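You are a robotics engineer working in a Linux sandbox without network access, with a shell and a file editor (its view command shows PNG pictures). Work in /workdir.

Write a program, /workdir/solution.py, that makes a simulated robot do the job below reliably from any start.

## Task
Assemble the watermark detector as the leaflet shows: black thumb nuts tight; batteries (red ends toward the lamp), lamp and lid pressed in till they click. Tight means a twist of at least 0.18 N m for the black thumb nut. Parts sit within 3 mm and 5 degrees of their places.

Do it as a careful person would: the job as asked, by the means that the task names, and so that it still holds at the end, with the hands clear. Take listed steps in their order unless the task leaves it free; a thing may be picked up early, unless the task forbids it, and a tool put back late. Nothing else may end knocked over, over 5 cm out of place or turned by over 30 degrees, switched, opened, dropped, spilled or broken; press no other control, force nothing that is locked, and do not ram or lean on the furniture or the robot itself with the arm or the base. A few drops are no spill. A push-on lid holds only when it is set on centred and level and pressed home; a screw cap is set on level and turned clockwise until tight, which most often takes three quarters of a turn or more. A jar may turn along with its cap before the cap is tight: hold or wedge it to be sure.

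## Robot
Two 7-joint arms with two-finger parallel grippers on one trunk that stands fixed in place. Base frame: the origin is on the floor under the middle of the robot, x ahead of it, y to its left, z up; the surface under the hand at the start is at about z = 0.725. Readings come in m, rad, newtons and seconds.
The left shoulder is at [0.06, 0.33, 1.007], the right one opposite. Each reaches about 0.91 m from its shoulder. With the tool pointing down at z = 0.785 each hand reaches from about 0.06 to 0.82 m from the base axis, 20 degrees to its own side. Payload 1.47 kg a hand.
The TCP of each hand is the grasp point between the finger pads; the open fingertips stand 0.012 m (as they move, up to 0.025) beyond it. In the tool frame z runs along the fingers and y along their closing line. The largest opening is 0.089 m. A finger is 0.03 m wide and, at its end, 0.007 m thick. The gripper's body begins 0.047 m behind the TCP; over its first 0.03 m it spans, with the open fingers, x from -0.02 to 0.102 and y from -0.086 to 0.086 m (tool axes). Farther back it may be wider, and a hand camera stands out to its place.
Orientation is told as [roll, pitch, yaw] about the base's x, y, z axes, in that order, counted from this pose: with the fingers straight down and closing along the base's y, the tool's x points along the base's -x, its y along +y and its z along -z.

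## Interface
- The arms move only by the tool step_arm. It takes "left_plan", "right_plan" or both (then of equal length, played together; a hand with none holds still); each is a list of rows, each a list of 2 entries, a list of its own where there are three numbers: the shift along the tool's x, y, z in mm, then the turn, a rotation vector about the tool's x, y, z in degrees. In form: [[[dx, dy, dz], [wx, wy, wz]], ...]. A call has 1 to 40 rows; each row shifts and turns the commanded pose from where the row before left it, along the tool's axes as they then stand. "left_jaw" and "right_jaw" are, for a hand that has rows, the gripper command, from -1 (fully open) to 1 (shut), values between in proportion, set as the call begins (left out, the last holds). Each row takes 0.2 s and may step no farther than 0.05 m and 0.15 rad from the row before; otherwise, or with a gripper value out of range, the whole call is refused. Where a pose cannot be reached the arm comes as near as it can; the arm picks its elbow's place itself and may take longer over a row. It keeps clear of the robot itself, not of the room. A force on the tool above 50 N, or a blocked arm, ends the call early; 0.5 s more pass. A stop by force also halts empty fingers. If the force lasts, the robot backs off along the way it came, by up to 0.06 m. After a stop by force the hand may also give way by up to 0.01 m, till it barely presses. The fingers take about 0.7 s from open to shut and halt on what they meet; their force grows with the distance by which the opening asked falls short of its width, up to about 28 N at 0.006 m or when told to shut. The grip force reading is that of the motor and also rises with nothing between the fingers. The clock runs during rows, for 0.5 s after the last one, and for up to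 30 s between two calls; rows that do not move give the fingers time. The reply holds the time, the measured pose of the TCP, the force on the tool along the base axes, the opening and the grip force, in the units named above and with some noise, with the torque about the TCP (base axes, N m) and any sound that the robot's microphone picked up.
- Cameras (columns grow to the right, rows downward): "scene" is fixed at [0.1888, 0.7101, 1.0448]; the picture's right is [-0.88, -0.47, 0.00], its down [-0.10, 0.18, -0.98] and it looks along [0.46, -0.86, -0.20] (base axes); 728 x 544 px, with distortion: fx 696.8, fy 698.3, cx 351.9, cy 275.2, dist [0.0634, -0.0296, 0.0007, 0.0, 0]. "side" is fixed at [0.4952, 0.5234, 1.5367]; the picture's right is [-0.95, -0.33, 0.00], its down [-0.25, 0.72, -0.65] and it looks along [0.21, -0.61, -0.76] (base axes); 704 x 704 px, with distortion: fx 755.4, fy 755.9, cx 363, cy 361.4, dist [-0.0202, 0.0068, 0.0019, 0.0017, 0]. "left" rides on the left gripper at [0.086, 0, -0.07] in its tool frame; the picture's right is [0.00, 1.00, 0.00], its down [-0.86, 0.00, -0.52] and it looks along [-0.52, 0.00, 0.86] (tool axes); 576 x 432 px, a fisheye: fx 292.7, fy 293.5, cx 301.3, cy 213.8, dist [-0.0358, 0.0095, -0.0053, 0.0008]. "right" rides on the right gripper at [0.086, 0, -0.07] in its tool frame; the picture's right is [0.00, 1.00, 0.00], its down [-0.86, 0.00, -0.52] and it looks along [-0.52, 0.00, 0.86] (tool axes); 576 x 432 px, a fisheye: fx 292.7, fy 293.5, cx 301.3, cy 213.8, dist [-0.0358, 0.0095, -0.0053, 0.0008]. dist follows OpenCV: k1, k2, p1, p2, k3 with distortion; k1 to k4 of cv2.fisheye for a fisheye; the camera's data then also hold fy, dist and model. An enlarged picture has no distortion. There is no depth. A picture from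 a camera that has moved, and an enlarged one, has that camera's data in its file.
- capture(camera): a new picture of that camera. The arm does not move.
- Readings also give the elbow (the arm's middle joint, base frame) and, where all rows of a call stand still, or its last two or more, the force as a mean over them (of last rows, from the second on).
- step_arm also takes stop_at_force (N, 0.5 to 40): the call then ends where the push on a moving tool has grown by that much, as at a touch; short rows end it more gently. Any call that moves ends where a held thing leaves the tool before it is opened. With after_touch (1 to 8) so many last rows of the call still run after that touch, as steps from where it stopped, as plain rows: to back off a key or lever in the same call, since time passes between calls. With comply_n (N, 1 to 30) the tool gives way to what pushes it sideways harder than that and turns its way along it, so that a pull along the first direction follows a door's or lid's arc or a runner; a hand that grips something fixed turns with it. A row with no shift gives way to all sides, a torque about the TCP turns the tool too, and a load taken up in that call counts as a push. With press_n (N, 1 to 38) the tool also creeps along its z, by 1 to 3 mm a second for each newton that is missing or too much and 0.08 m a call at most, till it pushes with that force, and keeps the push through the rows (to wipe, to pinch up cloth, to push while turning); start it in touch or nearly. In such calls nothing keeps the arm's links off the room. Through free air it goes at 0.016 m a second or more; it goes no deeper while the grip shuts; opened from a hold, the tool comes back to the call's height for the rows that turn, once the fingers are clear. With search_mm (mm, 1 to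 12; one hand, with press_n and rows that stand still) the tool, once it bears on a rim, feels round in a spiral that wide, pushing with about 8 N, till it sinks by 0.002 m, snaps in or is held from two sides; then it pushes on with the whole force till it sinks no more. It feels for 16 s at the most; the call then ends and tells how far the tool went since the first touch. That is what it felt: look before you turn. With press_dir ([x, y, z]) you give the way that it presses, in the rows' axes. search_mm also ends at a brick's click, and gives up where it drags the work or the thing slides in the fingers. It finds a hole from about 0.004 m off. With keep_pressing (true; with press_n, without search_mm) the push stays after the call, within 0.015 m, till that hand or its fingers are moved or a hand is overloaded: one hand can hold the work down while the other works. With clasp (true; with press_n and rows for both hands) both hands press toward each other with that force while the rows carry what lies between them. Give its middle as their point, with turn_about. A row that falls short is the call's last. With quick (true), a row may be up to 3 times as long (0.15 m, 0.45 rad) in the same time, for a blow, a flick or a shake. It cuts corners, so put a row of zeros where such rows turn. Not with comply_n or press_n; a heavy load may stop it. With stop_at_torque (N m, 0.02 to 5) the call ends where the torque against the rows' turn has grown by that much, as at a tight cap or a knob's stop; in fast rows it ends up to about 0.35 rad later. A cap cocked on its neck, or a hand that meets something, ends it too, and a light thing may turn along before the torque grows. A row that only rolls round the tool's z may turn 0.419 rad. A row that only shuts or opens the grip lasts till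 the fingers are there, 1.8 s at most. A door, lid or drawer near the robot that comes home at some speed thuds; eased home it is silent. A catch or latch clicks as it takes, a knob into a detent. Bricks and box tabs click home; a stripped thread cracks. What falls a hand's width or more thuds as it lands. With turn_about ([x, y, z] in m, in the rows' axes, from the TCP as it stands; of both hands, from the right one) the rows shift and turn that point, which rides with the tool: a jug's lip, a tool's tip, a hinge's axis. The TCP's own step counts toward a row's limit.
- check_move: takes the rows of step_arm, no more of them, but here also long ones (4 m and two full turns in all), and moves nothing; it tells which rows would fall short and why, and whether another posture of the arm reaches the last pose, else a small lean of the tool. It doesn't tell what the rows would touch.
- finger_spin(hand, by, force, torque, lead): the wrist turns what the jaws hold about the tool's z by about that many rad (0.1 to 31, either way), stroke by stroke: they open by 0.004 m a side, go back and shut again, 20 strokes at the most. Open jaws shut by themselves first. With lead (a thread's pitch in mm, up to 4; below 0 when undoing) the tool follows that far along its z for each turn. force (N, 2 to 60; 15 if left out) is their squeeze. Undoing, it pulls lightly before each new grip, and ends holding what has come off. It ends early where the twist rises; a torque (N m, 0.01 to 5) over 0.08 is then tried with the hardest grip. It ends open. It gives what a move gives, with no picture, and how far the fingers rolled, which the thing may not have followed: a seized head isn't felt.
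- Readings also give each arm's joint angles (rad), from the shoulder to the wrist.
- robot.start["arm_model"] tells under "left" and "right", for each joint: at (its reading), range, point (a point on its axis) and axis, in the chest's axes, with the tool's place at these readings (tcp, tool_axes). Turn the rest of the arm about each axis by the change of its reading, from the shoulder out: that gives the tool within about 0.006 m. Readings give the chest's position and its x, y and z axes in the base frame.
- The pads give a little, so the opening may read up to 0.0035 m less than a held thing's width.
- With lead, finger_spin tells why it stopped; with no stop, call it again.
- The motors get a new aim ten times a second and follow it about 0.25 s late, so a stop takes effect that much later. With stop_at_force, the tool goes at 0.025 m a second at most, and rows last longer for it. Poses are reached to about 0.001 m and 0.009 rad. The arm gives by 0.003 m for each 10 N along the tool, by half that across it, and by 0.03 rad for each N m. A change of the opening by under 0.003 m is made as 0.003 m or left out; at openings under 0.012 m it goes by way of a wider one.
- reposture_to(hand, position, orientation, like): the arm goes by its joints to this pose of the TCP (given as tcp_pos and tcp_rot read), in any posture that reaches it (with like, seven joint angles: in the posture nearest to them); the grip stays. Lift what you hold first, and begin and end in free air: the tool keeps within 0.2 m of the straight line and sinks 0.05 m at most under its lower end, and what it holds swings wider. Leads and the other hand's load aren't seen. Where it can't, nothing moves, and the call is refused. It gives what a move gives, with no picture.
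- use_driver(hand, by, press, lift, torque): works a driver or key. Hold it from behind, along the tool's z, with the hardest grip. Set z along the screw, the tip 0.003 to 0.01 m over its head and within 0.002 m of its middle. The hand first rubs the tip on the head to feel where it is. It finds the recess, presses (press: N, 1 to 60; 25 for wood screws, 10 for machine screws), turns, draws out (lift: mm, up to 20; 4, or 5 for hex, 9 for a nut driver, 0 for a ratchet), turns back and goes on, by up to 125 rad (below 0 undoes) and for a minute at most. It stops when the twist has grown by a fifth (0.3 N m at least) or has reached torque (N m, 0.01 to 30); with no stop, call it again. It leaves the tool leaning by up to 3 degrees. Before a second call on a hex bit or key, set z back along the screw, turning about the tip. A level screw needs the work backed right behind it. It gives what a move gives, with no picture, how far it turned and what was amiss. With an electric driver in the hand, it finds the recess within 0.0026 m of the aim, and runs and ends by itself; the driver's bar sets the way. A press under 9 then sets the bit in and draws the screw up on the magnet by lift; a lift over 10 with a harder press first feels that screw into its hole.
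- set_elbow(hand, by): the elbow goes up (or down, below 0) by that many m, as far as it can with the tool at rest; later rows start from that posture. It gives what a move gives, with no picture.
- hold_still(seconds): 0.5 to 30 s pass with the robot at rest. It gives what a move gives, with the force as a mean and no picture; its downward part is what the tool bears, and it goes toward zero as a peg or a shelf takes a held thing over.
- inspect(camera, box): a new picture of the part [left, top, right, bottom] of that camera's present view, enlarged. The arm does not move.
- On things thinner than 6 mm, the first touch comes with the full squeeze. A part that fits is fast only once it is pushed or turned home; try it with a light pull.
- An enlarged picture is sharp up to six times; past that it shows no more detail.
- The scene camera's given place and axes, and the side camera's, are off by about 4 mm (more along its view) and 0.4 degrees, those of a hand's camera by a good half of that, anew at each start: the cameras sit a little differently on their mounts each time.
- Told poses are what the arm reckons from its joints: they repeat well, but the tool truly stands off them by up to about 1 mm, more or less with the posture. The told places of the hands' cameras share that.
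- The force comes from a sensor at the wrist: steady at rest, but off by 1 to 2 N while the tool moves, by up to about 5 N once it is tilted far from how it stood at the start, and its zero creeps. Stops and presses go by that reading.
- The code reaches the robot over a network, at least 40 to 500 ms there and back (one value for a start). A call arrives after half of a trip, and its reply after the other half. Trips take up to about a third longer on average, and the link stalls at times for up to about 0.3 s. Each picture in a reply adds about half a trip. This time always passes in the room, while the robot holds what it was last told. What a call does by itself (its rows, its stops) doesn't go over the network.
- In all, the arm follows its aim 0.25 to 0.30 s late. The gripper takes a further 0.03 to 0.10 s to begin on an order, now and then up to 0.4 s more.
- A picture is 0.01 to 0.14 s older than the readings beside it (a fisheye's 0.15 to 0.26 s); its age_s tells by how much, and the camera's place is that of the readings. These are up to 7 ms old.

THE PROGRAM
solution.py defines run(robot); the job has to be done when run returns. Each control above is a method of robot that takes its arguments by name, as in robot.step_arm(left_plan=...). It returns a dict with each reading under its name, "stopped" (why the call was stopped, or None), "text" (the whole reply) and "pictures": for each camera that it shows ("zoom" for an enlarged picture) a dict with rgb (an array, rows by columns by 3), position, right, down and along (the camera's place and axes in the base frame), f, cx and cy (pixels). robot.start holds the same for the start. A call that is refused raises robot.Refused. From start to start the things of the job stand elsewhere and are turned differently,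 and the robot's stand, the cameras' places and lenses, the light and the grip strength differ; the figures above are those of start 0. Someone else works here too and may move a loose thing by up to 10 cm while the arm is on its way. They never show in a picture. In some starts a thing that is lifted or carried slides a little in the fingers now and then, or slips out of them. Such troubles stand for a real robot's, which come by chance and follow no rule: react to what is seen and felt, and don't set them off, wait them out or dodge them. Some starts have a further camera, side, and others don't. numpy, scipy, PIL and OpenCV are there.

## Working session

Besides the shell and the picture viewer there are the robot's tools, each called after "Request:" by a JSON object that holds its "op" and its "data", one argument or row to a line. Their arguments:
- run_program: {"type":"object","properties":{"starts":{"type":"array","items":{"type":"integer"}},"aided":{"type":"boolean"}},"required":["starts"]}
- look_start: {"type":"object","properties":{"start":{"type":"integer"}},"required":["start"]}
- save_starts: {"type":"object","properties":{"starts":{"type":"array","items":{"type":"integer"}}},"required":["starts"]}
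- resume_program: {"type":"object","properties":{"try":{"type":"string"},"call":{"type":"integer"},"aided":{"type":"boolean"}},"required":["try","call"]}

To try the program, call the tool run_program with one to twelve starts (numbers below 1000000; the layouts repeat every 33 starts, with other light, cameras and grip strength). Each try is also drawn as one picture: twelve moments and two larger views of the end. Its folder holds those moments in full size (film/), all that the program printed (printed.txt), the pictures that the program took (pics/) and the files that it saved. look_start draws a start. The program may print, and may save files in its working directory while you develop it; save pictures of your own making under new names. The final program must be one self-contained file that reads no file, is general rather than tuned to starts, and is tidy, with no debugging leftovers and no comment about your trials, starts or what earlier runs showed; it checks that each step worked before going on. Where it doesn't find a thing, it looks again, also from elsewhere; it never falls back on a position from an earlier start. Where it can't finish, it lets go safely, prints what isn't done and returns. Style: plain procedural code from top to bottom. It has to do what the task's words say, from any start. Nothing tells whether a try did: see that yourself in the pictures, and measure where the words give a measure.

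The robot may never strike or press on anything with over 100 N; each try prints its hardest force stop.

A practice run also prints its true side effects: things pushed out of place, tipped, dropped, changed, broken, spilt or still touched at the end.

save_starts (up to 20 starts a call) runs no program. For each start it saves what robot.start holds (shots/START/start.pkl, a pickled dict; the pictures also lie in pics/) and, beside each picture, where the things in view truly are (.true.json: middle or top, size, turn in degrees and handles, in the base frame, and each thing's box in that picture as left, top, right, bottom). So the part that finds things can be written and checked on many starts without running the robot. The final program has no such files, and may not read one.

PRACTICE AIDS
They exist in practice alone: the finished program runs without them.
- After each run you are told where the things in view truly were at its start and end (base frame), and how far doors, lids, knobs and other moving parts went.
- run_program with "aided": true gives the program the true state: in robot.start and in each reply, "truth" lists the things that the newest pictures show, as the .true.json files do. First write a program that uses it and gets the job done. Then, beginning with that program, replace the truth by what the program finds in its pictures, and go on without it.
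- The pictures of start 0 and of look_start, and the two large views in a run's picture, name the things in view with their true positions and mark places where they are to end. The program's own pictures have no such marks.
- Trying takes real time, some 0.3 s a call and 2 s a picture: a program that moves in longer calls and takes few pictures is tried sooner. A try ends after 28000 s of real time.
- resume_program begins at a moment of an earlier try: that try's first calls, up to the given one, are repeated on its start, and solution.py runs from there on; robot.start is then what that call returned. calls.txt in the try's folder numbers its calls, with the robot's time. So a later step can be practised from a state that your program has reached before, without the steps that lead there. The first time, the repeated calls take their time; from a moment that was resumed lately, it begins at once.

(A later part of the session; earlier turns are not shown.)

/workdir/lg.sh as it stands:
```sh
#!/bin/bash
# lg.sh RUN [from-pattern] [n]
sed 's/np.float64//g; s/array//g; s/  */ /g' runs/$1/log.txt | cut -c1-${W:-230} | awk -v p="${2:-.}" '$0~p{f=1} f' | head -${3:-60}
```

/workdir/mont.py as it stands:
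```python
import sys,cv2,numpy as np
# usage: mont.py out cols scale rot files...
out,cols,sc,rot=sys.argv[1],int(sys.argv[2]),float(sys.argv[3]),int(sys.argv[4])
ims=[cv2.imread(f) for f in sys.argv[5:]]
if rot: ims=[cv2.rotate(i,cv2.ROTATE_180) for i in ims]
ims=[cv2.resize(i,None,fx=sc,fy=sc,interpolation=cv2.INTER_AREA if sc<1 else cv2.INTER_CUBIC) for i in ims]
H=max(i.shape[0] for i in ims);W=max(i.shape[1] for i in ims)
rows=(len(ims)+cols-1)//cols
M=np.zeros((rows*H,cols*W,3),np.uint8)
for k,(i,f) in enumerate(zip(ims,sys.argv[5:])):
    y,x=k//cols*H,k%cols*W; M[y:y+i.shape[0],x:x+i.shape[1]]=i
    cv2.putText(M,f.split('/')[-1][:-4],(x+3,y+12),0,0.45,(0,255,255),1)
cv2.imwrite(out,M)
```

Request:
{"op": "run_program", "data": {
  "starts": [102,108,111,114,116,117]
}}

```text
start 102: the program ran to its end; ended at 1191 s after 500 calls; force stops 0; side effects: none; picture: runs/033_start102/film.png
truly, at the start (base frame, m): detector base middle [0.579, 0.066, 0.758], turned -151.0 degrees; stamp plate middle [0.526, -0.17, 0.729], turned -80.0 degrees; clear acrylic block middle [0.501, -0.288, 0.735], turned -63.0 degrees; blue clamp frame middle [0.634, -0.163, 0.74], turned -80.0 degrees; green filter slide middle [0.667, 0.214, 0.756], turned -92.0 degrees; black thumb nut middle [0.431, -0.022, 0.731], turned 10.0 degrees; black thumb nut middle [0.563, -0.336, 0.731], turned -175.0 degrees; orange lamp plug middle [0.561, 0.246, 0.741], turned -53.0 degrees; battery middle [0.621, 0.322, 0.736], turned -105.0 degrees; battery middle [0.672, 0.309, 0.736], turned -105.0 degrees; grey battery lid middle [0.406, 0.289, 0.734], turned 31.0 degrees; battery rest middle [0.646, 0.316, 0.729], turned -105.0 degrees; filter holder middle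 [0.667, 0.214, 0.735], turned -2.0 degrees; frame rest middle [0.634, -0.163, 0.731], turned -80.0 degrees; orange index tab middle [0.47, -0.405, 0.738], turned -99.0 degrees; purple index tab middle [0.545, -0.405, 0.738], turned -82.0 degrees
truly, at the end (base frame, m): detector base middle [0.578, 0.066, 0.758], turned -151.0 degrees; stamp plate middle [0.523, 0.036, 0.751], turned -151.0 degrees; clear acrylic block middle [0.523, 0.036, 0.765], turned 29.0 degrees; blue clamp frame middle [0.524, 0.036, 0.778], turned -151.0 degrees; green filter slide middle [0.667, 0.214, 0.756], turned -92.0 degrees; black thumb nut middle [0.505, 0.068, 0.793], turned 11.0 degrees; black thumb nut middle [0.541, 0.003, 0.793], turned -133.0 degrees; orange lamp plug middle [0.561, 0.245, 0.741], turned -53.0 degrees; battery middle [0.621, 0.322, 0.736], turned -105.0 degrees; battery middle [0.672, 0.309, 0.736], turned -105.0 degrees; grey battery lid middle [0.406, 0.289, 0.734], turned 31.0 degrees; green index tab middle [0.47, -0.47, 0.738], turned -88.0 degrees; orange index tab middle [0.47, -0.405, 0.738], turned -99.0 degrees; comb rail middle [0.54, -0.543, 0.759], turned 0.0 degrees; red index tab middle [0.545, -0.47, 0.738], turned -83.0 degrees; purple index tab middle [0.545, -0.405, 0.738], turned -82.0 degrees
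[81 p0] Trouble: DROP stamp plate 3/24
[118 p0] Trouble: the fingers did not close on the stamp plate
[126 p0] Trouble: the stamp plate is not where it was
[143 p0] Trouble: the stamp plate can't be gripped as it seems to lie
[233 p1] Trouble: DROP clear acrylic block 11/23
[312 p2] Trouble: DROP blue clamp frame 11/34
[428 p2] Trouble: the right hand was stopped on its way (stopped in row 7 (right hand): the held thing left the tool; the commanded pose is now the measured one)
[520 p3] Trouble: DROP black thumb nut 35/42
[855 p4] Trouble: DROP black thumb nut 23/35
[951 p4] Trouble: the black thumb nut is not where it was
[987 p4] Trouble: the black thumb nut is not where it was
[1008 p4] Trouble: the black thumb nut can't be gripped as it seems to lie
[1039 p4] Trouble: the black thumb nut is not where it was
[1070 p4] Trouble: the black thumb nut is not where it was

start 108: the program ran to its end; ended at 756 s after 377 calls; force stops 0; side effects: none; picture: runs/033_start108/film.png
truly, at the start (base frame, m): detector base middle [0.699, -0.095, 0.758], turned 90.0 degrees; stamp plate middle [0.564, -0.258, 0.729], turned -69.0 degrees; clear acrylic block middle [0.491, -0.286, 0.735], turned -96.0 degrees; blue clamp frame middle [0.716, -0.283, 0.74], turned -98.0 degrees; green filter slide middle [0.744, 0.122, 0.756], turned -76.0 degrees; black thumb nut middle [0.52, -0.186, 0.731], turned -121.0 degrees; black thumb nut middle [0.576, -0.4, 0.731], turned -160.0 degrees; orange lamp plug middle [0.67, 0.091, 0.741], turned -81.0 degrees; battery middle [0.835, 0.165, 0.736], turned -58.0 degrees; battery middle [0.879, 0.192, 0.736], turned -58.0 degrees; grey battery lid middle [0.592, 0.193, 0.734], turned -5.0 degrees; filter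 holder middle [0.744, 0.122, 0.735], turned 14.0 degrees
truly, at the end (base frame, m): detector base middle [0.658, -0.094, 0.758], turned 120.0 degrees; stamp plate middle [0.627, -0.04, 0.751], turned -60.0 degrees; clear acrylic block middle [0.626, -0.04, 0.765], turned -60.0 degrees; blue clamp frame middle [0.627, -0.04, 0.778], turned -60.0 degrees; green filter slide middle [0.744, 0.122, 0.756], turned -76.0 degrees; black thumb nut middle [0.658, -0.021, 0.793], turned 119.0 degrees; black thumb nut middle [0.594, -0.059, 0.793], turned -45.0 degrees; orange lamp plug middle [0.67, 0.091, 0.741], turned -81.0 degrees; battery middle [0.835, 0.165, 0.736], turned -58.0 degrees; battery middle [0.879, 0.192, 0.736], turned -58.0 degrees; grey battery lid middle [0.592, 0.193, 0.734], turned -5.0 degrees; orange index tab middle [0.57, -0.505, 0.738], turned -99.0 degrees; green index tab middle [0.57, -0.57, 0.738], turned -88.0 degrees; purple index tab middle [0.645, -0.505, 0.738], turned -81.0 degrees; red index tab middle [0.645, -0.57, 0.738], turned -83.0 degrees; comb rail middle [0.64, -0.643, 0.759], turned 0.0 degrees
[114 p0] Trouble: DROP stamp plate 6/20
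[195 p1] Trouble: DROP clear acrylic block 9/21
[222 p1] Trouble: the clear acrylic block is not where it was
[318 p2] Trouble: the blue clamp frame lies otherwise than it seemed
[341 p2] Trouble: DROP blue clamp frame 9/18
[421 p3] Trouble: DROP black thumb nut 8/38
[487 p4] Trouble: the fingers met something on the way down to the black thumb nut
[505 p4] Trouble: the fingers met something on the way down to the black thumb nut
[511 p4] Trouble: the black thumb nut can't be gripped as it seems to lie
[548 p4] Trouble: the fingers met something on the way down to the black thumb nut
[559 p4] Trouble: the fingers met something on the way down to the black thumb nut
[643 p4] Trouble: DROP black thumb nut 10/19

start 111: the program ran to its end; ended at 633 s after 265 calls; force stops 0; side effects: detector cell on the floor; picture: runs/033_start111/film.png
truly, at the start (base frame, m): detector base middle [0.634, 0.042, 0.758], turned 76.0 degrees; stamp plate middle [0.5, -0.113, 0.729], turned -103.0 degrees; clear acrylic block middle [0.568, -0.237, 0.735], turned -83.0 degrees; blue clamp frame middle [0.732, -0.213, 0.74], turned -107.0 degrees; green filter slide middle [0.692, 0.235, 0.756], turned -86.0 degrees; black thumb nut middle [0.481, -0.219, 0.731], turned -127.0 degrees; black thumb nut middle [0.692, -0.33, 0.731], turned -82.0 degrees; orange lamp plug middle [0.597, 0.199, 0.741], turned -75.0 degrees; battery middle [0.707, 0.32, 0.736], turned -92.0 degrees; battery middle [0.759, 0.319, 0.736], turned -92.0 degrees; grey battery lid middle [0.541, 0.279, 0.734], turned -35.0 degrees; filter holder middle [0.692, 0.235, 0.735], turned 4.0 degrees; orange index tab middle [0.52, -0.405, 0.738], turned -99.0 degrees; frame rest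 middle [0.732, -0.213, 0.731], turned -107.0 degrees; purple index tab middle [0.595, -0.405, 0.738], turned -82.0 degrees; battery rest middle [0.732, 0.32, 0.729], turned -92.0 degrees
truly, at the end (base frame, m): detector base middle [0.634, 0.042, 0.758], turned 76.0 degrees; stamp plate middle [0.5, -0.113, 0.729], turned -103.0 degrees; clear acrylic block middle [0.568, -0.237, 0.735], turned -83.0 degrees; blue clamp frame middle [0.732, -0.213, 0.74], turned -107.0 degrees; green filter slide middle [0.64, 0.065, 0.768], turned -104.0 degrees; black thumb nut middle [0.481, -0.219, 0.731], turned -127.0 degrees; black thumb nut middle [0.692, -0.33, 0.731], turned -82.0 degrees; orange lamp plug middle [0.634, 0.043, 0.763], turned 75.0 degrees; battery middle [0.81, 0.688, 0.007], turned 56.0 degrees; battery middle [0.628, -0.02, 0.754], turned 76.0 degrees; grey battery lid middle [0.618, -0.017, 0.756], turned 76.0 degrees; green index tab middle [0.52, -0.47, 0.738], turned -88.0 degrees; orange index tab middle [0.52, -0.405, 0.738], turned -99.0 degrees; comb rail middle [0.59, -0.543, 0.759], turned 0.0 degrees; red index tab middle [0.595, -0.47, 0.738], turned -83.0 degrees; purple index tab middle [0.595, -0.405, 0.738], turned -82.0 degrees
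[94 p0] Trouble: DROP green filter slide 5/14
[198 p1] Trouble: DROP orange lamp plug 12/37
[331 p2] Trouble: DROP battery 15/38
[427 p3] Trouble: the battery is not where it was
[457 p3] Trouble: no hand can get at the battery
[468 p3] Trouble: no hand can get at the battery
[476 p3] Trouble: no hand can get at the battery
[484 p3] Trouble: no hand can get at the battery
[493 p3] Trouble: no hand can get at the battery
[501 p3] Trouble: no hand can get at the battery
[509 p3] Trouble: no hand can get at the battery
[518 p3] Trouble: no hand can get at the battery
[518 p3] GIVEN UP battery
[550 p3] Trouble: DROP grey battery lid 26/30

start 114: the program ran to its end; ended at 969 s after 435 calls; force stops 0; side effects: none; picture: runs/033_start114/film.png
truly, at the start (base frame, m): detector base middle [0.641, -0.069, 0.758], turned 157.0 degrees; stamp plate middle [0.474, -0.084, 0.729], turned -101.0 degrees; clear acrylic block middle [0.662, -0.312, 0.735], turned -116.0 degrees; blue clamp frame middle [0.68, -0.229, 0.74], turned -80.0 degrees; green filter slide middle [0.704, 0.139, 0.756], turned -69.0 degrees; black thumb nut middle [0.469, -0.326, 0.731], turned 39.0 degrees; black thumb nut middle [0.566, -0.302, 0.731], turned -13.0 degrees; orange lamp plug middle [0.594, 0.118, 0.741], turned -33.0 degrees; battery middle [0.612, 0.263, 0.736], turned -86.0 degrees; battery middle [0.664, 0.266, 0.736], turned -86.0 degrees; grey battery lid middle [0.463, 0.047, 0.734], turned -164.0 degrees; frame rest middle [0.68, -0.229, 0.731], turned -80.0 degrees; orange index tab middle [0.52, -0.455, 0.738], turned -99.0 degrees; purple index tab middle [0.595, -0.455, 0.738], turned -81.0 degrees; green index tab middle [0.52, -0.52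, 0.738], turned -88.0 degrees; blue index tab middle [0.67, -0.455, 0.738], turned -98.0 degrees
truly, at the end (base frame, m): detector base middle [0.602, -0.053, 0.758], turned -113.0 degrees; stamp plate middle [0.474, -0.084, 0.729], turned -101.0 degrees; clear acrylic block middle [0.662, -0.312, 0.735], turned -116.0 degrees; blue clamp frame middle [0.68, -0.229, 0.74], turned -80.0 degrees; green filter slide middle [0.593, -0.074, 0.768], turned -114.0 degrees; black thumb nut middle [0.469, -0.326, 0.731], turned 39.0 degrees; black thumb nut middle [0.566, -0.302, 0.731], turned -13.0 degrees; orange lamp plug middle [0.602, -0.053, 0.763], turned -112.0 degrees; battery middle [0.635, 0.0, 0.754], turned -114.0 degrees; battery middle [0.617, 0.007, 0.754], turned -113.0 degrees; grey battery lid middle [0.626, 0.004, 0.756], turned -113.0 degrees; orange index tab middle [0.52, -0.455, 0.738], turned -99.0 degrees; green index tab middle [0.52, -0.52, 0.738], turned -88.0 degrees; purple index tab middle [0.595, -0.455, 0.738], turned -81.0 degrees; red index tab middle [0.595, -0.52, 0.738], turned -83.0 degrees; comb rail middle [0.59, -0.593, 0.759], turned 0.0 degrees
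[154 p0] Trouble: DROP green filter slide 33/36
[391 p1] Trouble: DROP orange lamp plug 12/18
[597 p2] Trouble: DROP battery 11/20
[736 p3] Trouble: DROP battery 20/34
[879 p4] Trouble: DROP grey battery lid 6/17

start 116: the program ran to its end; ended at 3008 s after 978 calls; force stops 0; side effects: none; picture: runs/033_start116/film.png
truly, at the start (base frame, m): detector base middle [0.661, 0.052, 0.758], turned 89.0 degrees; stamp plate middle [0.503, -0.09, 0.729], turned -82.0 degrees; clear acrylic block middle [0.584, -0.235, 0.735], turned -95.0 degrees; blue clamp frame middle [0.696, -0.213, 0.74], turned -105.0 degrees; green filter slide middle [0.733, 0.205, 0.756], turned -106.0 degrees; black thumb nut middle [0.526, 0.078, 0.731], turned -67.0 degrees; black thumb nut middle [0.468, -0.299, 0.731], turned 103.0 degrees; orange lamp plug middle [0.597, 0.222, 0.741], turned -92.0 degrees; battery middle [0.638, 0.296, 0.736], turned -88.0 degrees; battery middle [0.69, 0.298, 0.736], turned -88.0 degrees; grey battery lid middle [0.512, 0.176, 0.734], turned 110.0 degrees; battery rest middle [0.663, 0.297, 0.729], turned -88.0 degrees; filter holder middle [0.733, 0.205, 0.735], turned -16.0 degrees; orange index tab middle [0.52, -0.405, 0.738], turned -99.0 degrees; frame rest middle [0.696, -0.213, 0.731], turned -105.0 degrees; purple index tab middle [0.595, -0.405, 0.738], turned -81.0 degrees
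truly, at the end (base frame, m): detector base middle [0.631, -0.02, 0.758], turned 134.0 degrees; stamp plate middle [0.587, 0.025, 0.751], turned -46.0 degrees; clear acrylic block middle [0.587, 0.025, 0.765], turned -46.0 degrees; blue clamp frame middle [0.587, 0.025, 0.778], turned -46.0 degrees; green filter slide middle [0.733, 0.205, 0.756], turned -106.0 degrees; black thumb nut middle [0.56, -0.001, 0.793], turned -162.0 degrees; black thumb nut middle [0.613, 0.051, 0.793], turned -1.0 degrees; orange lamp plug middle [0.597, 0.222, 0.741], turned -92.0 degrees; battery middle [0.638, 0.296, 0.736], turned -88.0 degrees; battery middle [0.69, 0.298, 0.736], turned -88.0 degrees; grey battery lid middle [0.512, 0.176, 0.734], turned 110.0 degrees; green index tab middle [0.52, -0.47, 0.738], turned -88.0 degrees; orange index tab middle [0.52, -0.405, 0.738], turned -99.0 degrees; comb rail middle [0.59, -0.543, 0.759], turned 0.0 degrees; red index tab middle [0.595, -0.47, 0.738], turned -83.0 degrees; purple index tab middle [0.595, -0.405, 0.738], turned -81.0 degrees
[147 p0] Trouble: DROP stamp plate 3/16
[237 p1] Trouble: DROP clear acrylic block 18/20
[692 p1] Trouble: found no clear acrylic block
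[818 p1] Trouble: the clear acrylic block lies otherwise than it seemed
[837 p1] Trouble: the fingers did not close on the clear acrylic block
[843 p1] Trouble: the clear acrylic block can't be gripped as it seems to lie
[1267 p1] Trouble: found no clear acrylic block
[1708 p1] Trouble: found no clear acrylic block
[2148 p1] Trouble: found no clear acrylic block
[2629 p1] Trouble: found no clear acrylic block
[2629 p1] GIVEN UP clear acrylic block
[2658 p1] Trouble: DROP blue clamp frame 5/20
[2708 p1] Trouble: the base is not where it was
[2827 p2] Trouble: DROP black thumb nut 5/32
[2882 p2] The right arm stays as it is: it found no way there; nothing moved
[2894 p2] The right arm stays as it is: it found no way there; nothing moved
[2942 p3] Trouble: DROP black thumb nut 2/23

start 117: the program ran to its end; ended at 2575 s after 949 calls; force stops 0; side effects: detector cell on the floor; picture: runs/033_start117/film.png
truly, at the start (base frame, m): detector base middle [0.505, 0.052, 0.758], turned 93.0 degrees; stamp plate middle [0.507, -0.099, 0.729], turned -70.0 degrees; clear acrylic block middle [0.453, -0.228, 0.735], turned -81.0 degrees; blue clamp frame middle [0.665, -0.14, 0.74], turned -62.0 degrees; green filter slide middle [0.65, 0.233, 0.756], turned -66.0 degrees; black thumb nut middle [0.684, 0.046, 0.731], turned 171.0 degrees; black thumb nut middle [0.566, -0.234, 0.731], turned -180.0 degrees; orange lamp plug middle [0.479, 0.211, 0.741], turned -66.0 degrees; battery middle [0.621, 0.342, 0.736], turned -93.0 degrees; battery middle [0.673, 0.34, 0.736], turned -93.0 degrees; grey battery lid middle [0.499, 0.327, 0.734], turned 91.0 degrees; filter holder middle [0.65, 0.233, 0.735], turned 24.0 degrees; battery rest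 middle [0.646, 0.341, 0.729], turned -93.0 degrees; orange index tab middle [0.47, -0.355, 0.738], turned -99.0 degrees; frame rest middle [0.665, -0.14, 0.731], turned -62.0 degrees; purple index tab middle [0.545, -0.355, 0.738], turned -82.0 degrees
truly, at the end (base frame, m): detector base middle [0.507, 0.056, 0.758], turned 92.0 degrees; stamp plate middle [0.507, -0.099, 0.729], turned -70.0 degrees; clear acrylic block middle [0.453, -0.228, 0.735], turned -81.0 degrees; blue clamp frame middle [0.665, -0.14, 0.74], turned -62.0 degrees; green filter slide middle [0.506, 0.08, 0.768], turned 92.0 degrees; black thumb nut middle [0.684, 0.046, 0.731], turned 171.0 degrees; black thumb nut middle [0.566, -0.234, 0.731], turned -180.0 degrees; orange lamp plug middle [0.507, 0.056, 0.763], turned 92.0 degrees; battery middle [0.519, -0.005, 0.754], turned 92.0 degrees; battery middle [0.188, 0.01, 0.007], turned -116.0 degrees; grey battery lid middle [0.509, -0.005, 0.756], turned 92.0 degrees; green index tab middle [0.47, -0.42, 0.738], turned -88.0 degrees; orange index tab middle [0.47, -0.355, 0.738], turned -99.0 degrees; comb rail middle [0.54, -0.493, 0.759], turned 0.0 degrees; comb rail middle [0.54, -0.537, 0.759], turned 0.0 degrees; red index tab middle [0.545, -0.42, 0.738], turned -83.0 degrees
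[89 p0] Trouble: DROP green filter slide 13/15
[251 p1] Trouble: DROP orange lamp plug 23/35
[462 p2] Trouble: DROP battery 43/49
[644 p3] Trouble: the battery is not where it was
[686 p3] Trouble: the battery is not where it was
[709 p3] Trouble: the battery can't be gripped as it seems to lie
[975 p3] Trouble: found no battery
[1267 p3] Trouble: found no battery
[1557 p3] Trouble: found no battery
[1848 p3] Trouble: found no battery
[2150 p3] Trouble: found no battery
[2448 p3] Trouble: found no battery
[2448 p3] GIVEN UP battery
[2481 p3] Trouble: DROP grey battery lid 17/24
```

```bash
cd /workdir; W=200 ./lg.sh 033_start116 "DROP clear" 900 | grep -v "measure\|calibrated\|wide\|CHECK\|play\|STEP" | head -36; echo;  W=200 ./lg.sh 033_start108 "DROP black" 900 | grep -v "measure\|calibrated\|wide\|CHECK\|STEP" | head -42
```

```text
[237 #108] PRINT Trouble: DROP clear acrylic block 18/20
[260 #118] fathom ['v033_fathom', 'v034_fathom'] clear acrylic block [ 640.6 -131.6] score 0.0291 (([ 637.05, -133.49, 743.61]), 'up', ([-0.38, 0. , -0.92]), 'heading', 44)
[273 #122] fathom ['v035_fathom', 'v036_fathom'] clear acrylic block [ 628.1 -211.6] score 0.0554 (([ 643.37, -191.56, 764.42]), 'up', ([-0.83, -0.56, -0.05]), 'heading', -109)
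[291 #128] fathom ['v038_fathom', 'v039_fathom'] clear acrylic block [560.6 45.9] score 0.0515 (([536.74, 61.44, 790.8 ]), 'up', ([-0.56, 0.83, 0.01]), 'heading', 176)
[304 #132] fathom ['v040_fathom', 'v041_fathom'] clear acrylic block [488.1 195.9] score 0.0491 (([480.45, 166.35, 763.82]), 'up', ([-1. , -0. , 0.06]), 'heading', -164)
[324 #138] fathom ['v043_fathom', 'v044_fathom'] clear acrylic block [505. 150.] score 0.0376 (([523.9 , 131.47, 748.44]), 'up', ([-0.54, 0.8 , 0.28]), 'heading', -166)
[339 #142] fathom ['v045_fathom', 'v046_fathom'] clear acrylic block [ 630. -220.] score 0.0681 (([ 635.23, -215.87, 749.51]), 'up', ([ 1. , -0.05, 0.09]), 'heading', -72)
[360 #148] fathom ['v048_fathom', 'v049_fathom'] clear acrylic block [622.5 -12.5] score 0.3598 (([619.15, 10.55, 798.19]), 'up', ([-0.93, -0.04, -0.36]), 'heading', -42)
[375 #152] fathom ['v050_fathom', 'v051_fathom'] clear acrylic block [ 637.5 -127.5] score 0.0505 (([ 651.85, -129.05, 766.65]), 'up', ([-1. , -0.01, -0.06]), 'heading', -129)
[400 #159] fathom ['v053_fathom', 'v054_fathom'] clear acrylic block [575. 52.5] score 0.0754 (([587.06, 51.58, 745.87]), 'up', ([ 0.99, 0.09, -0.07]), 'heading', -176)
[417 #163] fathom ['v055_fathom', 'v056_fathom'] clear acrylic block [ 837.5 -465. ] score 0.0006 (([ 830.4 , -446.06, 729.1 ]), 'up', ([-0.42, -0.82, -0.39]), 'heading', 146)
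[438 #169] fathom ['v058_fathom', 'v059_fathom'] clear acrylic block [635. 67.5] score 0.1557 (([621.7 , 62.36, 747.51]), 'up', ([1. , 0.01, 0.02]), 'heading', -156)
[456 #173] fathom ['v060_fathom', 'v061_fathom'] clear acrylic block [ 835. -480.] score 0.0074 (([ 852.46, -487.8 , 749. ]), 'up', ([0., 1., 0.]), 'heading', 0)
[481 #180] fathom ['v063_fathom', 'v064_fathom'] clear acrylic block [492.5 197.5] score 0.0219 (([490.84, 162.92, 745. ]), 'up', ([1., 0., 0.]), 'heading', 20)
[502 #186] fathom ['v066_fathom', 'v067_fathom'] clear acrylic block [517.5 7.5] score 0.0612 (([536.45, -12.62, 746.4 ]), 'up', ([ 1. , -0.09, -0.02]), 'heading', 143)
[518 #190] fathom ['v068_fathom', 'v069_fathom'] clear acrylic block [577.5 360. ] score 0.0129 (([564.88, 367.05, 745. ]), 'up', ([ 1., 0., -0.]), 'heading', -116)
[540 #197] fathom ['v071_fathom', 'v072_fathom'] clear acrylic block [ 687.5 -292.5] score 0.0108 (([ 721.33, -284.25, 745. ]), 'up', ([1., 0., 0.]), 'heading', 15)
[556 #201] fathom ['v073_fathom', 'v074_fathom'] clear acrylic block [ 622.5 -400. ] score 0.013 (([ 614.43, -408.98, 745. ]), 'up', ([1., 0., 0.]), 'heading', 99)
[584 #210] fathom ['v077_fathom', 'v078_fathom'] clear acrylic block [757.5 135. ] score 0.0098 (([763.23, 142.44, 758.32]), 'up', ([ 0.74, -0.64, 0.2 ]), 'heading', -65)
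[604 #216] fathom ['v080_fathom', 'v081_fathom'] clear acrylic block [505. 152.5] score 0.0335 (([525.78, 130.62, 755.34]), 'up', ([-0.36, -0.89, -0.29]), 'heading', -163)
[619 #220] fathom ['v082_fathom', 'v083_fathom'] clear acrylic block [492.5 327.5] score 0.0081 (([496.5 , 339.79, 745. ]), 'up', ([1., 0., 0.]), 'heading', 95)
[641 #227] fathom ['v085_fathom', 'v086_fathom'] clear acrylic block [ 765. -210.] score 0.1407 (([ 732.49, -225.14, 735. ]), 'up', ([ 0., -0., -1.]), 'heading', 165)
[659 #231] fathom ['v087_fathom', 'v088_fathom'] clear acrylic block [ 785. -490.] score 0.0047 (([ 793.47, -516.98, 735. ]), 'up', ([0., 0., 1.]), 'heading', 21)
[677 #237] fathom ['v090_fathom', 'v091_fathom'] clear acrylic block [ 627.5 -255. ] score 0.0237 (([ 650.67, -249.52, 749. ]), 'up', ([0., 1., 0.]), 'heading', -128)
[692 #241] fathom ['v092_fathom', 'v093_fathom'] clear acrylic block [ 490. -455.] score 0.0074 (([ 500.85, -439.68, 749. ]), 'up', ([-0., -1., 0.]), 'heading', -98)
[692 #241] PRINT Trouble: found no clear acrylic block
[721 #251] fathom ['v095_fathom', 'v096_fathom'] clear acrylic block [ 628.1 -214.1] score 0.0595 (([ 638.52, -203.95, 749. ]), 'up', ([0., 1., 0.]), 'heading', 75)
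[734 #255] fathom ['v097_fathom', 'v098_fathom'] clear acrylic block [ 640.6 -131.6] score 0.1166 (([ 641.68, -120.2 , 750.13]), 'up', ([ 1. , -0.01, 0.05]), 'heading', 59)
[750 #261] fathom ['v100_fathom', 'v101_fathom'] clear acrylic block [560.6 45.9] score 0.1367 (([568.22, 38.26, 749. ]), 'up', ([-0., -1., -0.]), 'heading', 44)
[764 #265] fathom ['v102_fathom', 'v103_fathom'] clear acrylic block [490.6 195.9] score 0.0334 (([475.22, 149.09, 760.39]), 'up', ([-0. , 0.89, 0.45]), 'heading', 110)
[782 #271] fathom ['v105_fathom', 'v106_fathom'] clear acrylic block [505. 152.5] score 0.0327 (([523.09, 131.56, 748.48]), 'up', ([-0.89, 0.36, -0.29]), 'heading', 58)
[802 #277] fathom ['v108_fathom', 'v109_fathom'] clear acrylic block [622.5 -12.5] score 0.5057 (([595.74, 16.4 , 763.73]), 'up', ([-0.48, 0. , -0.88]), 'heading', -46)
[802 #277] FOUND clear acrylic block [595.74 16.4 763.73] -46
[802 #277] way ('right', (5.49), 'w', 40, 'grip', ([ -0. , 0. , -23.89, 0. , 0. , -90.01]), 'part', ([595.74, 16.4 , 763.73]), 'goal', None)
[818 #280] sight FAILED v110_sight clear acrylic block [0.27 0.08 0.1 0.43 0.36 0.45] at [596.69 18.74 766.44] -46 base None
[818 #280] PRINT Trouble: the clear acrylic block lies otherwise than it seemed

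[421 #231] PRINT Trouble: DROP black thumb nut 8/38
[437 #240] fathom ['v070_fathom', 'v071_fathom'] black thumb nut [ 670.8 -306.6] score 0.737 (([ 670.18, -304.74, 731.5 ]), 'up', ([-0., 0., 1.]), 'heading', 30)
[437 #240] FOUND black thumb nut [ 670.18 -304.74 731.5 ] 30
[437 #240] way ('right', (0.09), 'w', 26, 'grip', ([ 0. , -0. , 21.35, 109.59, -142.81, -0. ]), 'part', ([ 520.02, -182.7 , 731.5 ]), 'goal', None)
[445 #242] sight v072_sight black thumb nut [0.93 0.95 0.64 0.95] at [ 515.89 -185.49 730.83] -0 base None
[451 #246] closed tcp [ 516. -185.4 753.5] F [0.0, 0.3, 0.2] T [-0.05, 0.01, 0.0] gap 0.0255 gf 28.0 j7 1.87
[473 #258] lowered False (0.009000000000000001,) tcp [659.1 -21.8 814.7] F [-1.4, -0.5, 3.3] T [-0.12, 0.07, 0.01] gap 0.0255 gf 27.6 j7 -1.82 [-0.48 -0.4 5.27 -0.13 -0. 0.1 ]
[476 #260] way ('right', (0.0), 'w', 26, 'grip', ([ 0. , 0. , 21.35, 142.81, -109.59, 0. ]), 'part', ([ 670.18, -304.74, 731.5 ]), 'goal', None)
[483 #262] sight v076_sight black thumb nut [0.82 0.79] at [ 669.95 -304.64 731.47] 30 base None
[487 #264] play right 6 {'stop_at_force': 6} tcp [ 671.5 -303.1 761.1] F [-1.0, -0.2, 2.2] T [-0.05, -0.07, 0.0] gap 0.0376 gf 0.0 j7 0.61 ['stopped in row 7 (right hand): the force on the tool change
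[487 #264] PRINT Trouble: the fingers met something on the way down to the black thumb nut
[493 #267] way ('right', (0.0), 'w', 26, 'grip', ([ 0. , 0. , 21.35, 109.59, 142.81, 0. ]), 'part', ([ 669.95, -304.64, 731.47]), 'goal', None)
[501 #269] sight v077_sight black thumb nut [0.67 0.68 0.42 0.68] at [ 671. -304.8 731.09] 29 base None
[505 #271] play right 6 {'stop_at_force': 6} tcp [ 670.8 -305.4 761.1] F [-0.6, 0.7, 1.4] T [-0.07, -0.01, 0.0] gap 0.0376 gf 0.1 j7 -2.26 ['stopped in row 7 (right hand): the force on the tool change
[505 #271] PRINT Trouble: the fingers met something on the way down to the black thumb nut
[511 #274] way ('right', (0.0), 'w', 26, 'grip', ([ 0. , 0. , 21.35, 23.5 , -178.47, -0. ]), 'part', ([ 670.85, -304.64, 731.45]), 'goal', None)
[511 #274] PRINT Trouble: the black thumb nut can't be gripped as it seems to lie
[529 #283] fathom ['v079_fathom', 'v080_fathom'] black thumb nut [ 673.35 -304.64] score 0.6363 (([ 670.44, -304.64, 731.5 ]), 'up', ([0., 0., 1.]), 'heading', 6)
[529 #283] FOUND black thumb nut [ 670.44 -304.64 731.5 ] 6
[529 #283] way ('right', (0.0), 'w', 26, 'grip', ([ 0. , 0. , 21.35, 68.89, -166.31, -0. ]), 'part', ([ 670.44, -304.64, 731.5 ]), 'goal', None)
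[544 #286] sight v081_sight black thumb nut [0.86 0.92 0.52 0.92 0.92] at [ 670.28 -304.09 731.49] 6 base None
[548 #288] play right 6 {'stop_at_force': 6} tcp [ 672.4 -305.5 761.2] F [0.1, 0.7, 0.9] T [-0.09, 0.02, -0.01] gap 0.0376 gf 0.0 j7 1.98 ['stopped in row 7 (right hand): the force on the tool changed
[548 #288] PRINT Trouble: the fingers met something on the way down to the black thumb nut
[553 #291] way ('right', (0.0), 'w', 26, 'grip', ([ 0. , 0. , 21.35, 68.89, -166.31, -0. ]), 'part', ([ 670.28, -304.09, 731.49]), 'goal', None)
[555 #293] sight v082_sight black thumb nut [0.93 0.91 0.55 0.91] at [ 670.24 -304.44 731.47] 5 base None
[559 #295] play right 6 {'stop_at_force': 6} tcp [ 672.3 -304.2 761.6] F [-0.2, 1.1, 2.1] T [-0.09, 0.02, 0.01] gap 0.0376 gf 0.1 j7 2.00 ['stopped in row 7 (right hand): the force on the tool changed
[559 #295] PRINT Trouble: the fingers met something on the way down to the black thumb nut
[565 #298] way ('right', (0.0), 'w', 26, 'grip', ([ 0. , 0. , 21.35, 68.89, -166.31, -0. ]), 'part', ([ 670.24, -304.44, 731.47]), 'goal', None)
[565 #298] SHOVE black thumb nut [ 670.24 -304.44 731.47] ('right', (1.92), ([ 702.44, -304.61, 750.26]), ([-42. , 0.22, 0. ]))
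[574 #300] play right 18 {'stop_at_force': 4} tcp [ 702.5 -304.7 761.4] F [-0.1, 0.4, 0.7] T [-0.07, 0.02, 0.0] gap 0.0 gf 22.4 j7 1.40 ['stopped in row 16 (right hand): the force on the tool changed 
[574 #300] lowered True (0.053, 4, 0.003) tcp [ 702.5 -304.7 761.4] F [-0.1, 0.4, 0.7] T [-0.07, 0.02, 0.0] gap 0.0 gf 22.4 j7 1.40 
[619 #318] fathom ['v084_fathom', 'v085_fathom'] black thumb nut [ 656.74 -304.33] score 0.7629 (([ 655.36, -304.31, 731.5 ]), 'up', ([-0., 0., 1.]), 'heading', 31)
[619 #318] FOUND black thumb nut [ 655.36 -304.31 731.5 ] 31
[619 #318] way ('right', (0.0), 'w', 26, 'grip', ([ 0. , 0. , 21.35, 109.59, 142.81, 0. ]), 'part', ([ 655.36, -304.31, 731.5 ]), 'goal', None)
[630 #320] sight v086_sight black thumb nut [0.8 0.81 0.52 0.81] at [ 656.26 -304. 730.88] 31 base None
[636 #324] closed tcp [ 656.3 -303.8 752.7] F [0.0, 0.6, 0.8] T [-0.09, 0.01, 0.0] gap 0.0264 gf 27.6 j7 -2.28
[642 #327] play right 2 {} tcp [ 616.8 -147.1 874.6] F [0.2, 0.8, 0.8] T [-0.11, 0.04, -0.01] gap 0.0405 gf 0.0 j7 -1.99 ['heard: thud']
[643 #328] PRINT Trouble: DROP black thumb nut 10/19
[662 #337] fathom ['v088_fathom', 'v089_fathom'] black thumb nut [ 566.9 -222.2] score 0.5393 (([ 567.24, -223.42, 738. ]), 'up', ([ 0., -1., 0.]), 'heading', -41)
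[662 #337] FOUND black thumb nut [ 567.24 -223.42 738. ] -41
[662 #337] way ('right', (38.56), 'w', 26, 'grip', ([ 0. , -18.35, -0. , -69.29, -69.29, -69.29]), 'part', ([ 567.24, -223.42, 738. ]), 'goal', (([510., -95.]), 180))
[672 #339] sight v090_sight black thumb nut [0.4 0.4 0.4 0.4 0.4 0.4 0.29 0.29 0.29 0.29 0.29 0.29 0.4 ] at [ 567.34 -224.13 738.01] -40 base None
```

```bash
cd /workdir && W=200 ./lg.sh 033_start108 "" 900 | grep  "frame" | head -12; python3 mont.py /tmp/m.png 4 0.6 0 runs/033_start108/v0{70,76,88,90}*.jpg runs/033_start116/v{048,049,108,109,110,033,038}*.jpg runs/033_start116/v032*.jpg
```

```text
[11 #13] recognise v011_rec blue clamp frame [0.01 0.02] at [581.35 195.29 730.89] 85 base None
[19 #25] recognise v022_rec blue clamp frame [0.02 0.01 0.02 0.01] at [853.23 177.86 740.01] 122 base None
[19 #26] recognise v023_rec blue clamp frame [0.02 0.02] at [605.41 193.18 730.93] 85 base None
[33 #34] recognise v029_rec blue clamp frame [0.95 0.95] at [ 710.81 -284.55 729.98] 82 base None
[33 #34] FOUND blue clamp frame [ 710.81 -284.55 728. ] 82
[314 #177] STEP 2 blue clamp frame
[318 #179] sight FAILED v058_sight blue clamp frame [0.34 0.99 0.99 0.99] at [ 715.61 -283.05 739.97] 81 base None
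[318 #179] PRINT Trouble: the blue clamp frame lies otherwise than it seemed
[324 #182] STEP 2 blue clamp frame
[327 #184] sight v059_sight blue clamp frame [0.9 0.85 0.89] at [ 715.78 -283.16 740.25] 81 base None
[341 #192] PRINT Trouble: DROP blue clamp frame 9/18
[345 #195] STEP 2 blue clamp frame
```

View /tmp/m.png

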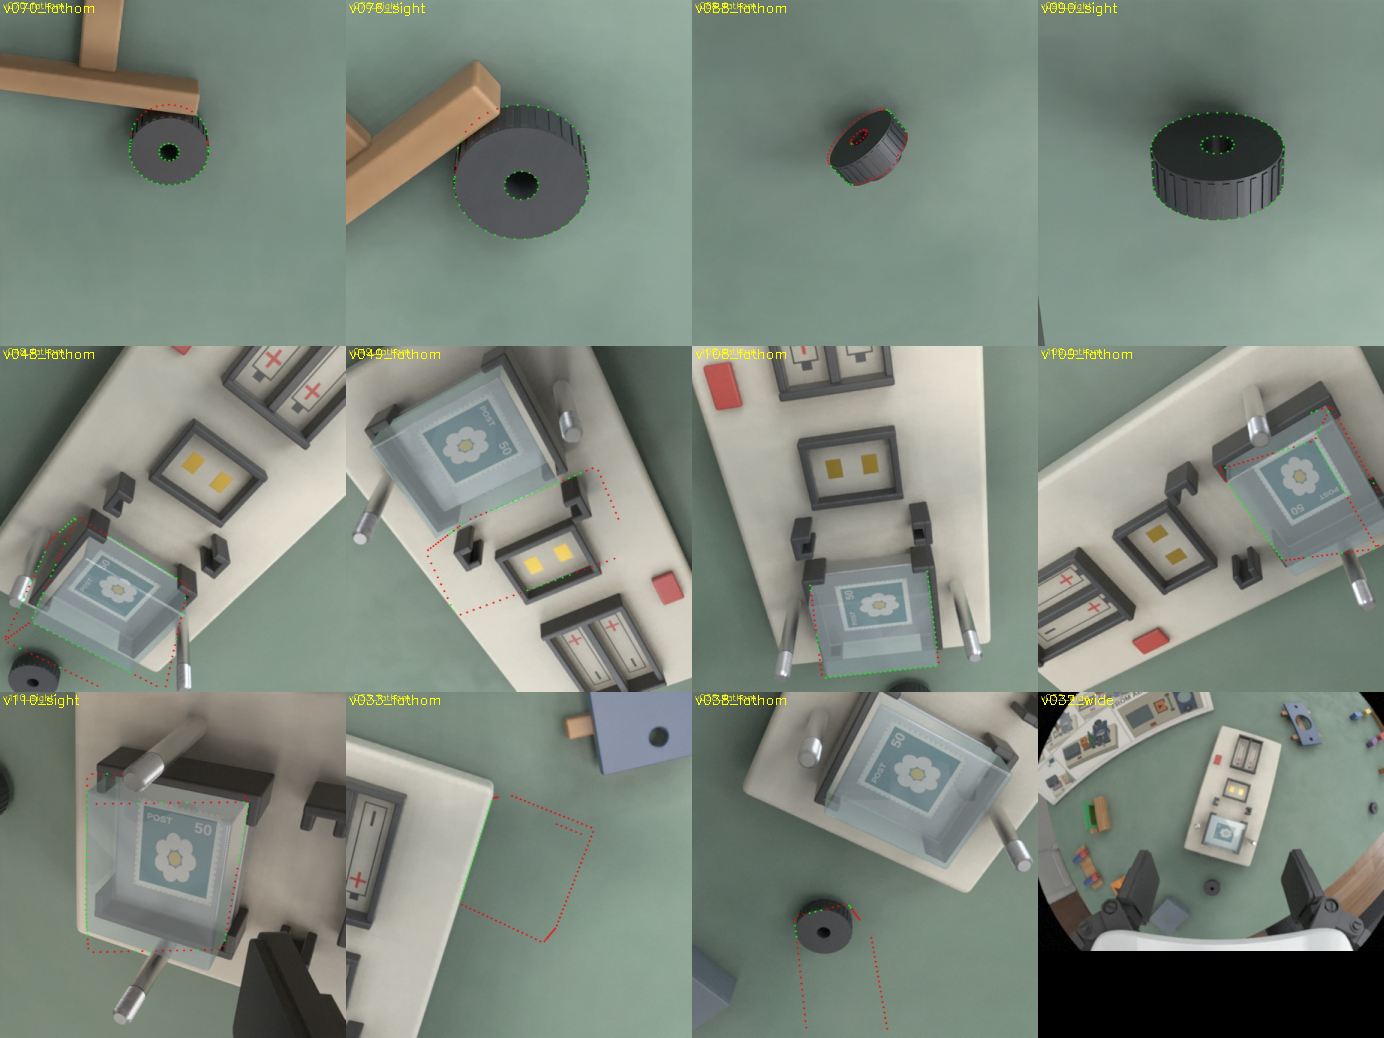

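```bash
cd /workdir && W=190 ./lg.sh 033_start111 "DROP battery" 900 | grep -v "measure\|calibrated\|wide\|CHECK\|STEP\|play\|lowered" | head -20; echo;  W=190 ./lg.sh 033_start117 "DROP battery" 900 | grep -v "measure\|calibrated\|wide\|CHECK\|STEP\|play\|lowered" | head -24; echo; W=190 ./lg.sh 033_start102 "DROP stamp" 900 | grep -v "measure\|calibrated\|wide\|CHECK\|STEP\|play\|lowered" | head -16
```

```text
[331 #140] PRINT Trouble: DROP battery 15/38
[349 #149] fathom ['v033_fathom', 'v034_fathom'] battery [758.8 303.8] score 0.8346 (([760.14, 320.26, 736. ]), 'up', ([0., 0., 1.]), 'heading', -92)
[349 #149] FOUND battery [760.14 320.26 736. ] -92
[349 #149] way ('left', (4.46), 'w', 50, 'grip', ([ -0. , -6. , 19.62, 127.29, 127.29, 0. ]), 'part', ([760.14, 320.26, 736. ]), 'goal', None)
[360 #151] sight v035_sight battery [0.81 0.8 0.8 0.18] at [759.94 320.45 736.01] -92 base None
[369 #156] closed tcp [753.9 320.7 756.1] F [0.4, 0.1, 0.1] T [0.0, 0.08, 0.02] gap 0.05 gf 27.5 j7 0.13
[403 #175] seat_height 6.3237 v039_seat battery [0.95 0.95 0.95 0.96 0.12] at [629.51 -18.58 760.24] 75 base 0.87
[419 #180] way ('left', (6.33), 'w', 50, 'grip', ([ 0. , -6. , 19.62, 127.29, 127.29, 0. ]), 'part', ([762.8 , 322.86, 736. ]), 'goal', (([500., 35.]), 180))
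[427 #182] sight FAILED v040_sight battery [0.01 0. 0. 0. 0.02] at [746.59 332.59 731.72] -2 base None
[427 #182] PRINT Trouble: the battery is not where it was
[437 #188] recognise v042_rec battery [0.02 0. 0.02 0. ] at [754.74 331.71 736. ] -3 base None
[437 #189] recognise v043_rec battery [0. 0. 0. 0.] at [693.57 315.51 732.01] -91 base None
[437 #190] recognise v044_rec battery [0.05 0.04 0.04 0.05] at [840.24 385.3 735.99] 1 base None
[437 #191] recognise v045_rec battery [0.01 0. 0.01 0. ] at [699.39 246.79 736. ] 6 base None
[444 #194] recognise v047_rec battery [0. 0. 0. 0.] at [710.19 315.09 731.98] -86 base None
[444 #195] recognise v048_rec battery [0. 0.01 0. 0.01] at [692.39 218.82 732.01] 4 base None
[444 #196] recognise v049_rec battery [0.02 0. 0. 0.01] at [755.2 332.01 736.02] -2 base None
[444 #197] recognise v050_rec battery [0.02 0.03 0.02 0.04] at [491.86 384.77 732.01] 180 base None
[450 #200] recognise v052_rec battery [0.01 0.01 0.05 0.01] at [686.74 242.94 732. ] -176 base None
[450 #201] recognise v053_rec battery [0.01 0.01] at [711.5 307.74 735.99] 178 base None

[462 #184] PRINT Trouble: DROP battery 43/49
[509 #202] fathom ['v040_fathom', 'v041_fathom'] battery [ 680. -111.9] score 0.1859 (([ 676.92, -115.91, 736.11]), 'up', ([-0.19, -0.12, -0.97]), 'heading', -148)
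[521 #206] fathom ['v042_fathom', 'v043_fathom'] battery [ 627.5 -144.4] score 0.2076 (([ 629.92, -160.36, 740.42]), 'up', ([-0. , 0.06, 1. ]), 'heading', -62)
[540 #212] fathom ['v045_fathom', 'v046_fathom'] battery [ 627.5 -146.9] score 0.2025 (([ 628.7 , -157.79, 740.53]), 'up', ([-0. , 0.01, 1. ]), 'heading', 118)
[554 #216] fathom ['v047_fathom', 'v048_fathom'] battery [ 685. -109.4] score 0.1661 (([ 699.54, -120.2 , 742.15]), 'up', ([ 0.1 , -0.07, -0.99]), 'heading', 119)
[578 #223] fathom ['v050_fathom', 'v051_fathom'] battery [617.5 327.5] score 0.8713 (([621.05, 343.86, 736. ]), 'up', ([0., 0., 1.]), 'heading', -93)
[578 #223] FOUND battery [621.05 343.86 736. ] -93
[578 #223] way ('left', (3.64), 'w', 14, 'grip', ([ 0. , 0. , 23.36, 0. , -180.01, -0. ]), 'part', ([621.05, 343.86, 736. ]), 'goal', None)
[591 #225] sight v052_sight battery [0.84 0.84 0.84 0.07] at [621.04 343.66 736.01] -93 base None
[598 #229] closed tcp [621.3 343.3 758.9] F [-0.2, 0.2, 0.1] T [-0.05, -0.03, 0.02] gap 0.014 gf 27.8 j7 -1.49
[626 #243] seat_height 4.9643 v056_seat battery [0.92 0.93 0.95 0.93 0.08] at [518.94 -4.07 758.93] 91 base 0.84
[638 #247] way ('left', (1.05), 'w', 50, 'grip', ([ 0. , 4.31, 22.73, -119.28, -119.28, -15.7 ]), 'part', ([622.39, 348.55, 736. ]), 'goal', None)
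[644 #249] sight FAILED v057_sight battery [0.03 0.01 0. 0. 0.01] at [623.38 350.82 736. ] -93 base None
[644 #249] PRINT Trouble: the battery is not where it was
[653 #255] recognise v059_rec battery [0.02 0. 0. 0. ] at [628.27 354.31 736. ] 178 base None
[653 #256] recognise v060_rec battery [0.01 0. 0.02 0.01] at [662.55 219.44 732.01] 23 base None
[653 #257] recognise v061_rec battery [0. 0. 0. 0.] at [682.87 333.77 732. ] -93 base None
[653 #258] recognise v062_rec battery [0.03 0.04 0.05 0.04] at [579.53 435.36 731.86] 179 base None
[659 #261] recognise v064_rec battery [0. 0. 0. 0.] at [622.09 352.63 732. ] 87 base None
[659 #262] recognise v065_rec battery [0.02 0.03 0.02 0.03] at [647.03 234.88 736.02] 24 base None
[659 #263] recognise v066_rec battery [0.02 0. 0.02 0. ] at [669.82 352.5 736.05] -4 base None
[659 #264] recognise v067_rec battery [0.03 0.07 0.03 0.06] at [527.83 450.63 736.04] -90 base None
[665 #267] recognise v069_rec battery [0.08 0.09 0.07 0.14] at [ 634.25 -143.54 732.02] 116 base None
[665 #268] recognise v070_rec battery [0.05 0.01 0.05 0.01] at [641.89 236.99 736. ] -156 base None

[81 #49] PRINT Trouble: DROP stamp plate 3/24
[97 #58] fathom ['v028_fathom', 'v029_fathom'] stamp plate [ 529.8 -170.7] score 0.8629 (([ 525.64, -170.35, 729. ]), 'up', ([-0., -0., 1.]), 'heading', 98)
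[97 #58] FOUND stamp plate [ 525.64 -170.35 729. ] 98
[97 #58] way ('right', (0.76), 'w', 40, 'grip', ([ 0. , -0. , 21.39, 127.29, -127.29, -0. ]), 'part', ([ 525.64, -170.35, 729. ]), 'goal', None)
[113 #60] sight v030_sight stamp plate [0.86 0.86 0.56 0.86 0.18 0.13] at [ 525.71 -170.55 728.83] -82 base None
[118 #63] PRINT Trouble: the fingers did not close on the stamp plate
[124 #66] way ('right', (0.76), 'w', 40, 'grip', ([ 0. , -0. , 21.39, 127.29, -127.29, -0. ]), 'part', ([ 525.74, -170.55, 728.91]), 'goal', None)
[126 #68] sight FAILED v031_sight stamp plate [0. 0. 0. 0. 0. 0. 0.] at [ 526.02 -172.4 728.91] 98 base None
[126 #68] PRINT Trouble: the stamp plate is not where it was
[143 #77] fathom ['v033_fathom', 'v034_fathom'] stamp plate [530.74 -98.05] score 0.8595 (([532.84, -96.14, 729. ]), 'up', ([-0., -0., 1.]), 'heading', -82)
[143 #77] FOUND stamp plate [532.84 -96.14 729. ] -82
[143 #77] way ('right', (0.76), 'w', 40, 'grip', ([ 0. , -0. , 21.39, 127.29, 127.29, 0. ]), 'part', ([532.84, -96.14, 729. ]), 'goal', None)
[143 #77] PRINT Trouble: the stamp plate can't be gripped as it seems to lie
[172 #86] fathom ['v036_fathom', 'v037_fathom'] stamp plate [535.34 -96.14] score 0.8172 (([532.82, -96.01, 729. ]), 'up', ([0., 0., 1.]), 'heading', 98)
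[172 #86] FOUND stamp plate [532.82 -96.01 729. ] 98
[172 #86] way ('right', (0.76), 'w', 40, 'grip', ([ 0. , -0. , 21.39, 127.29, -127.29, -0. ]), 'part', ([532.82, -96.01, 729. ]), 'goal', None)
```

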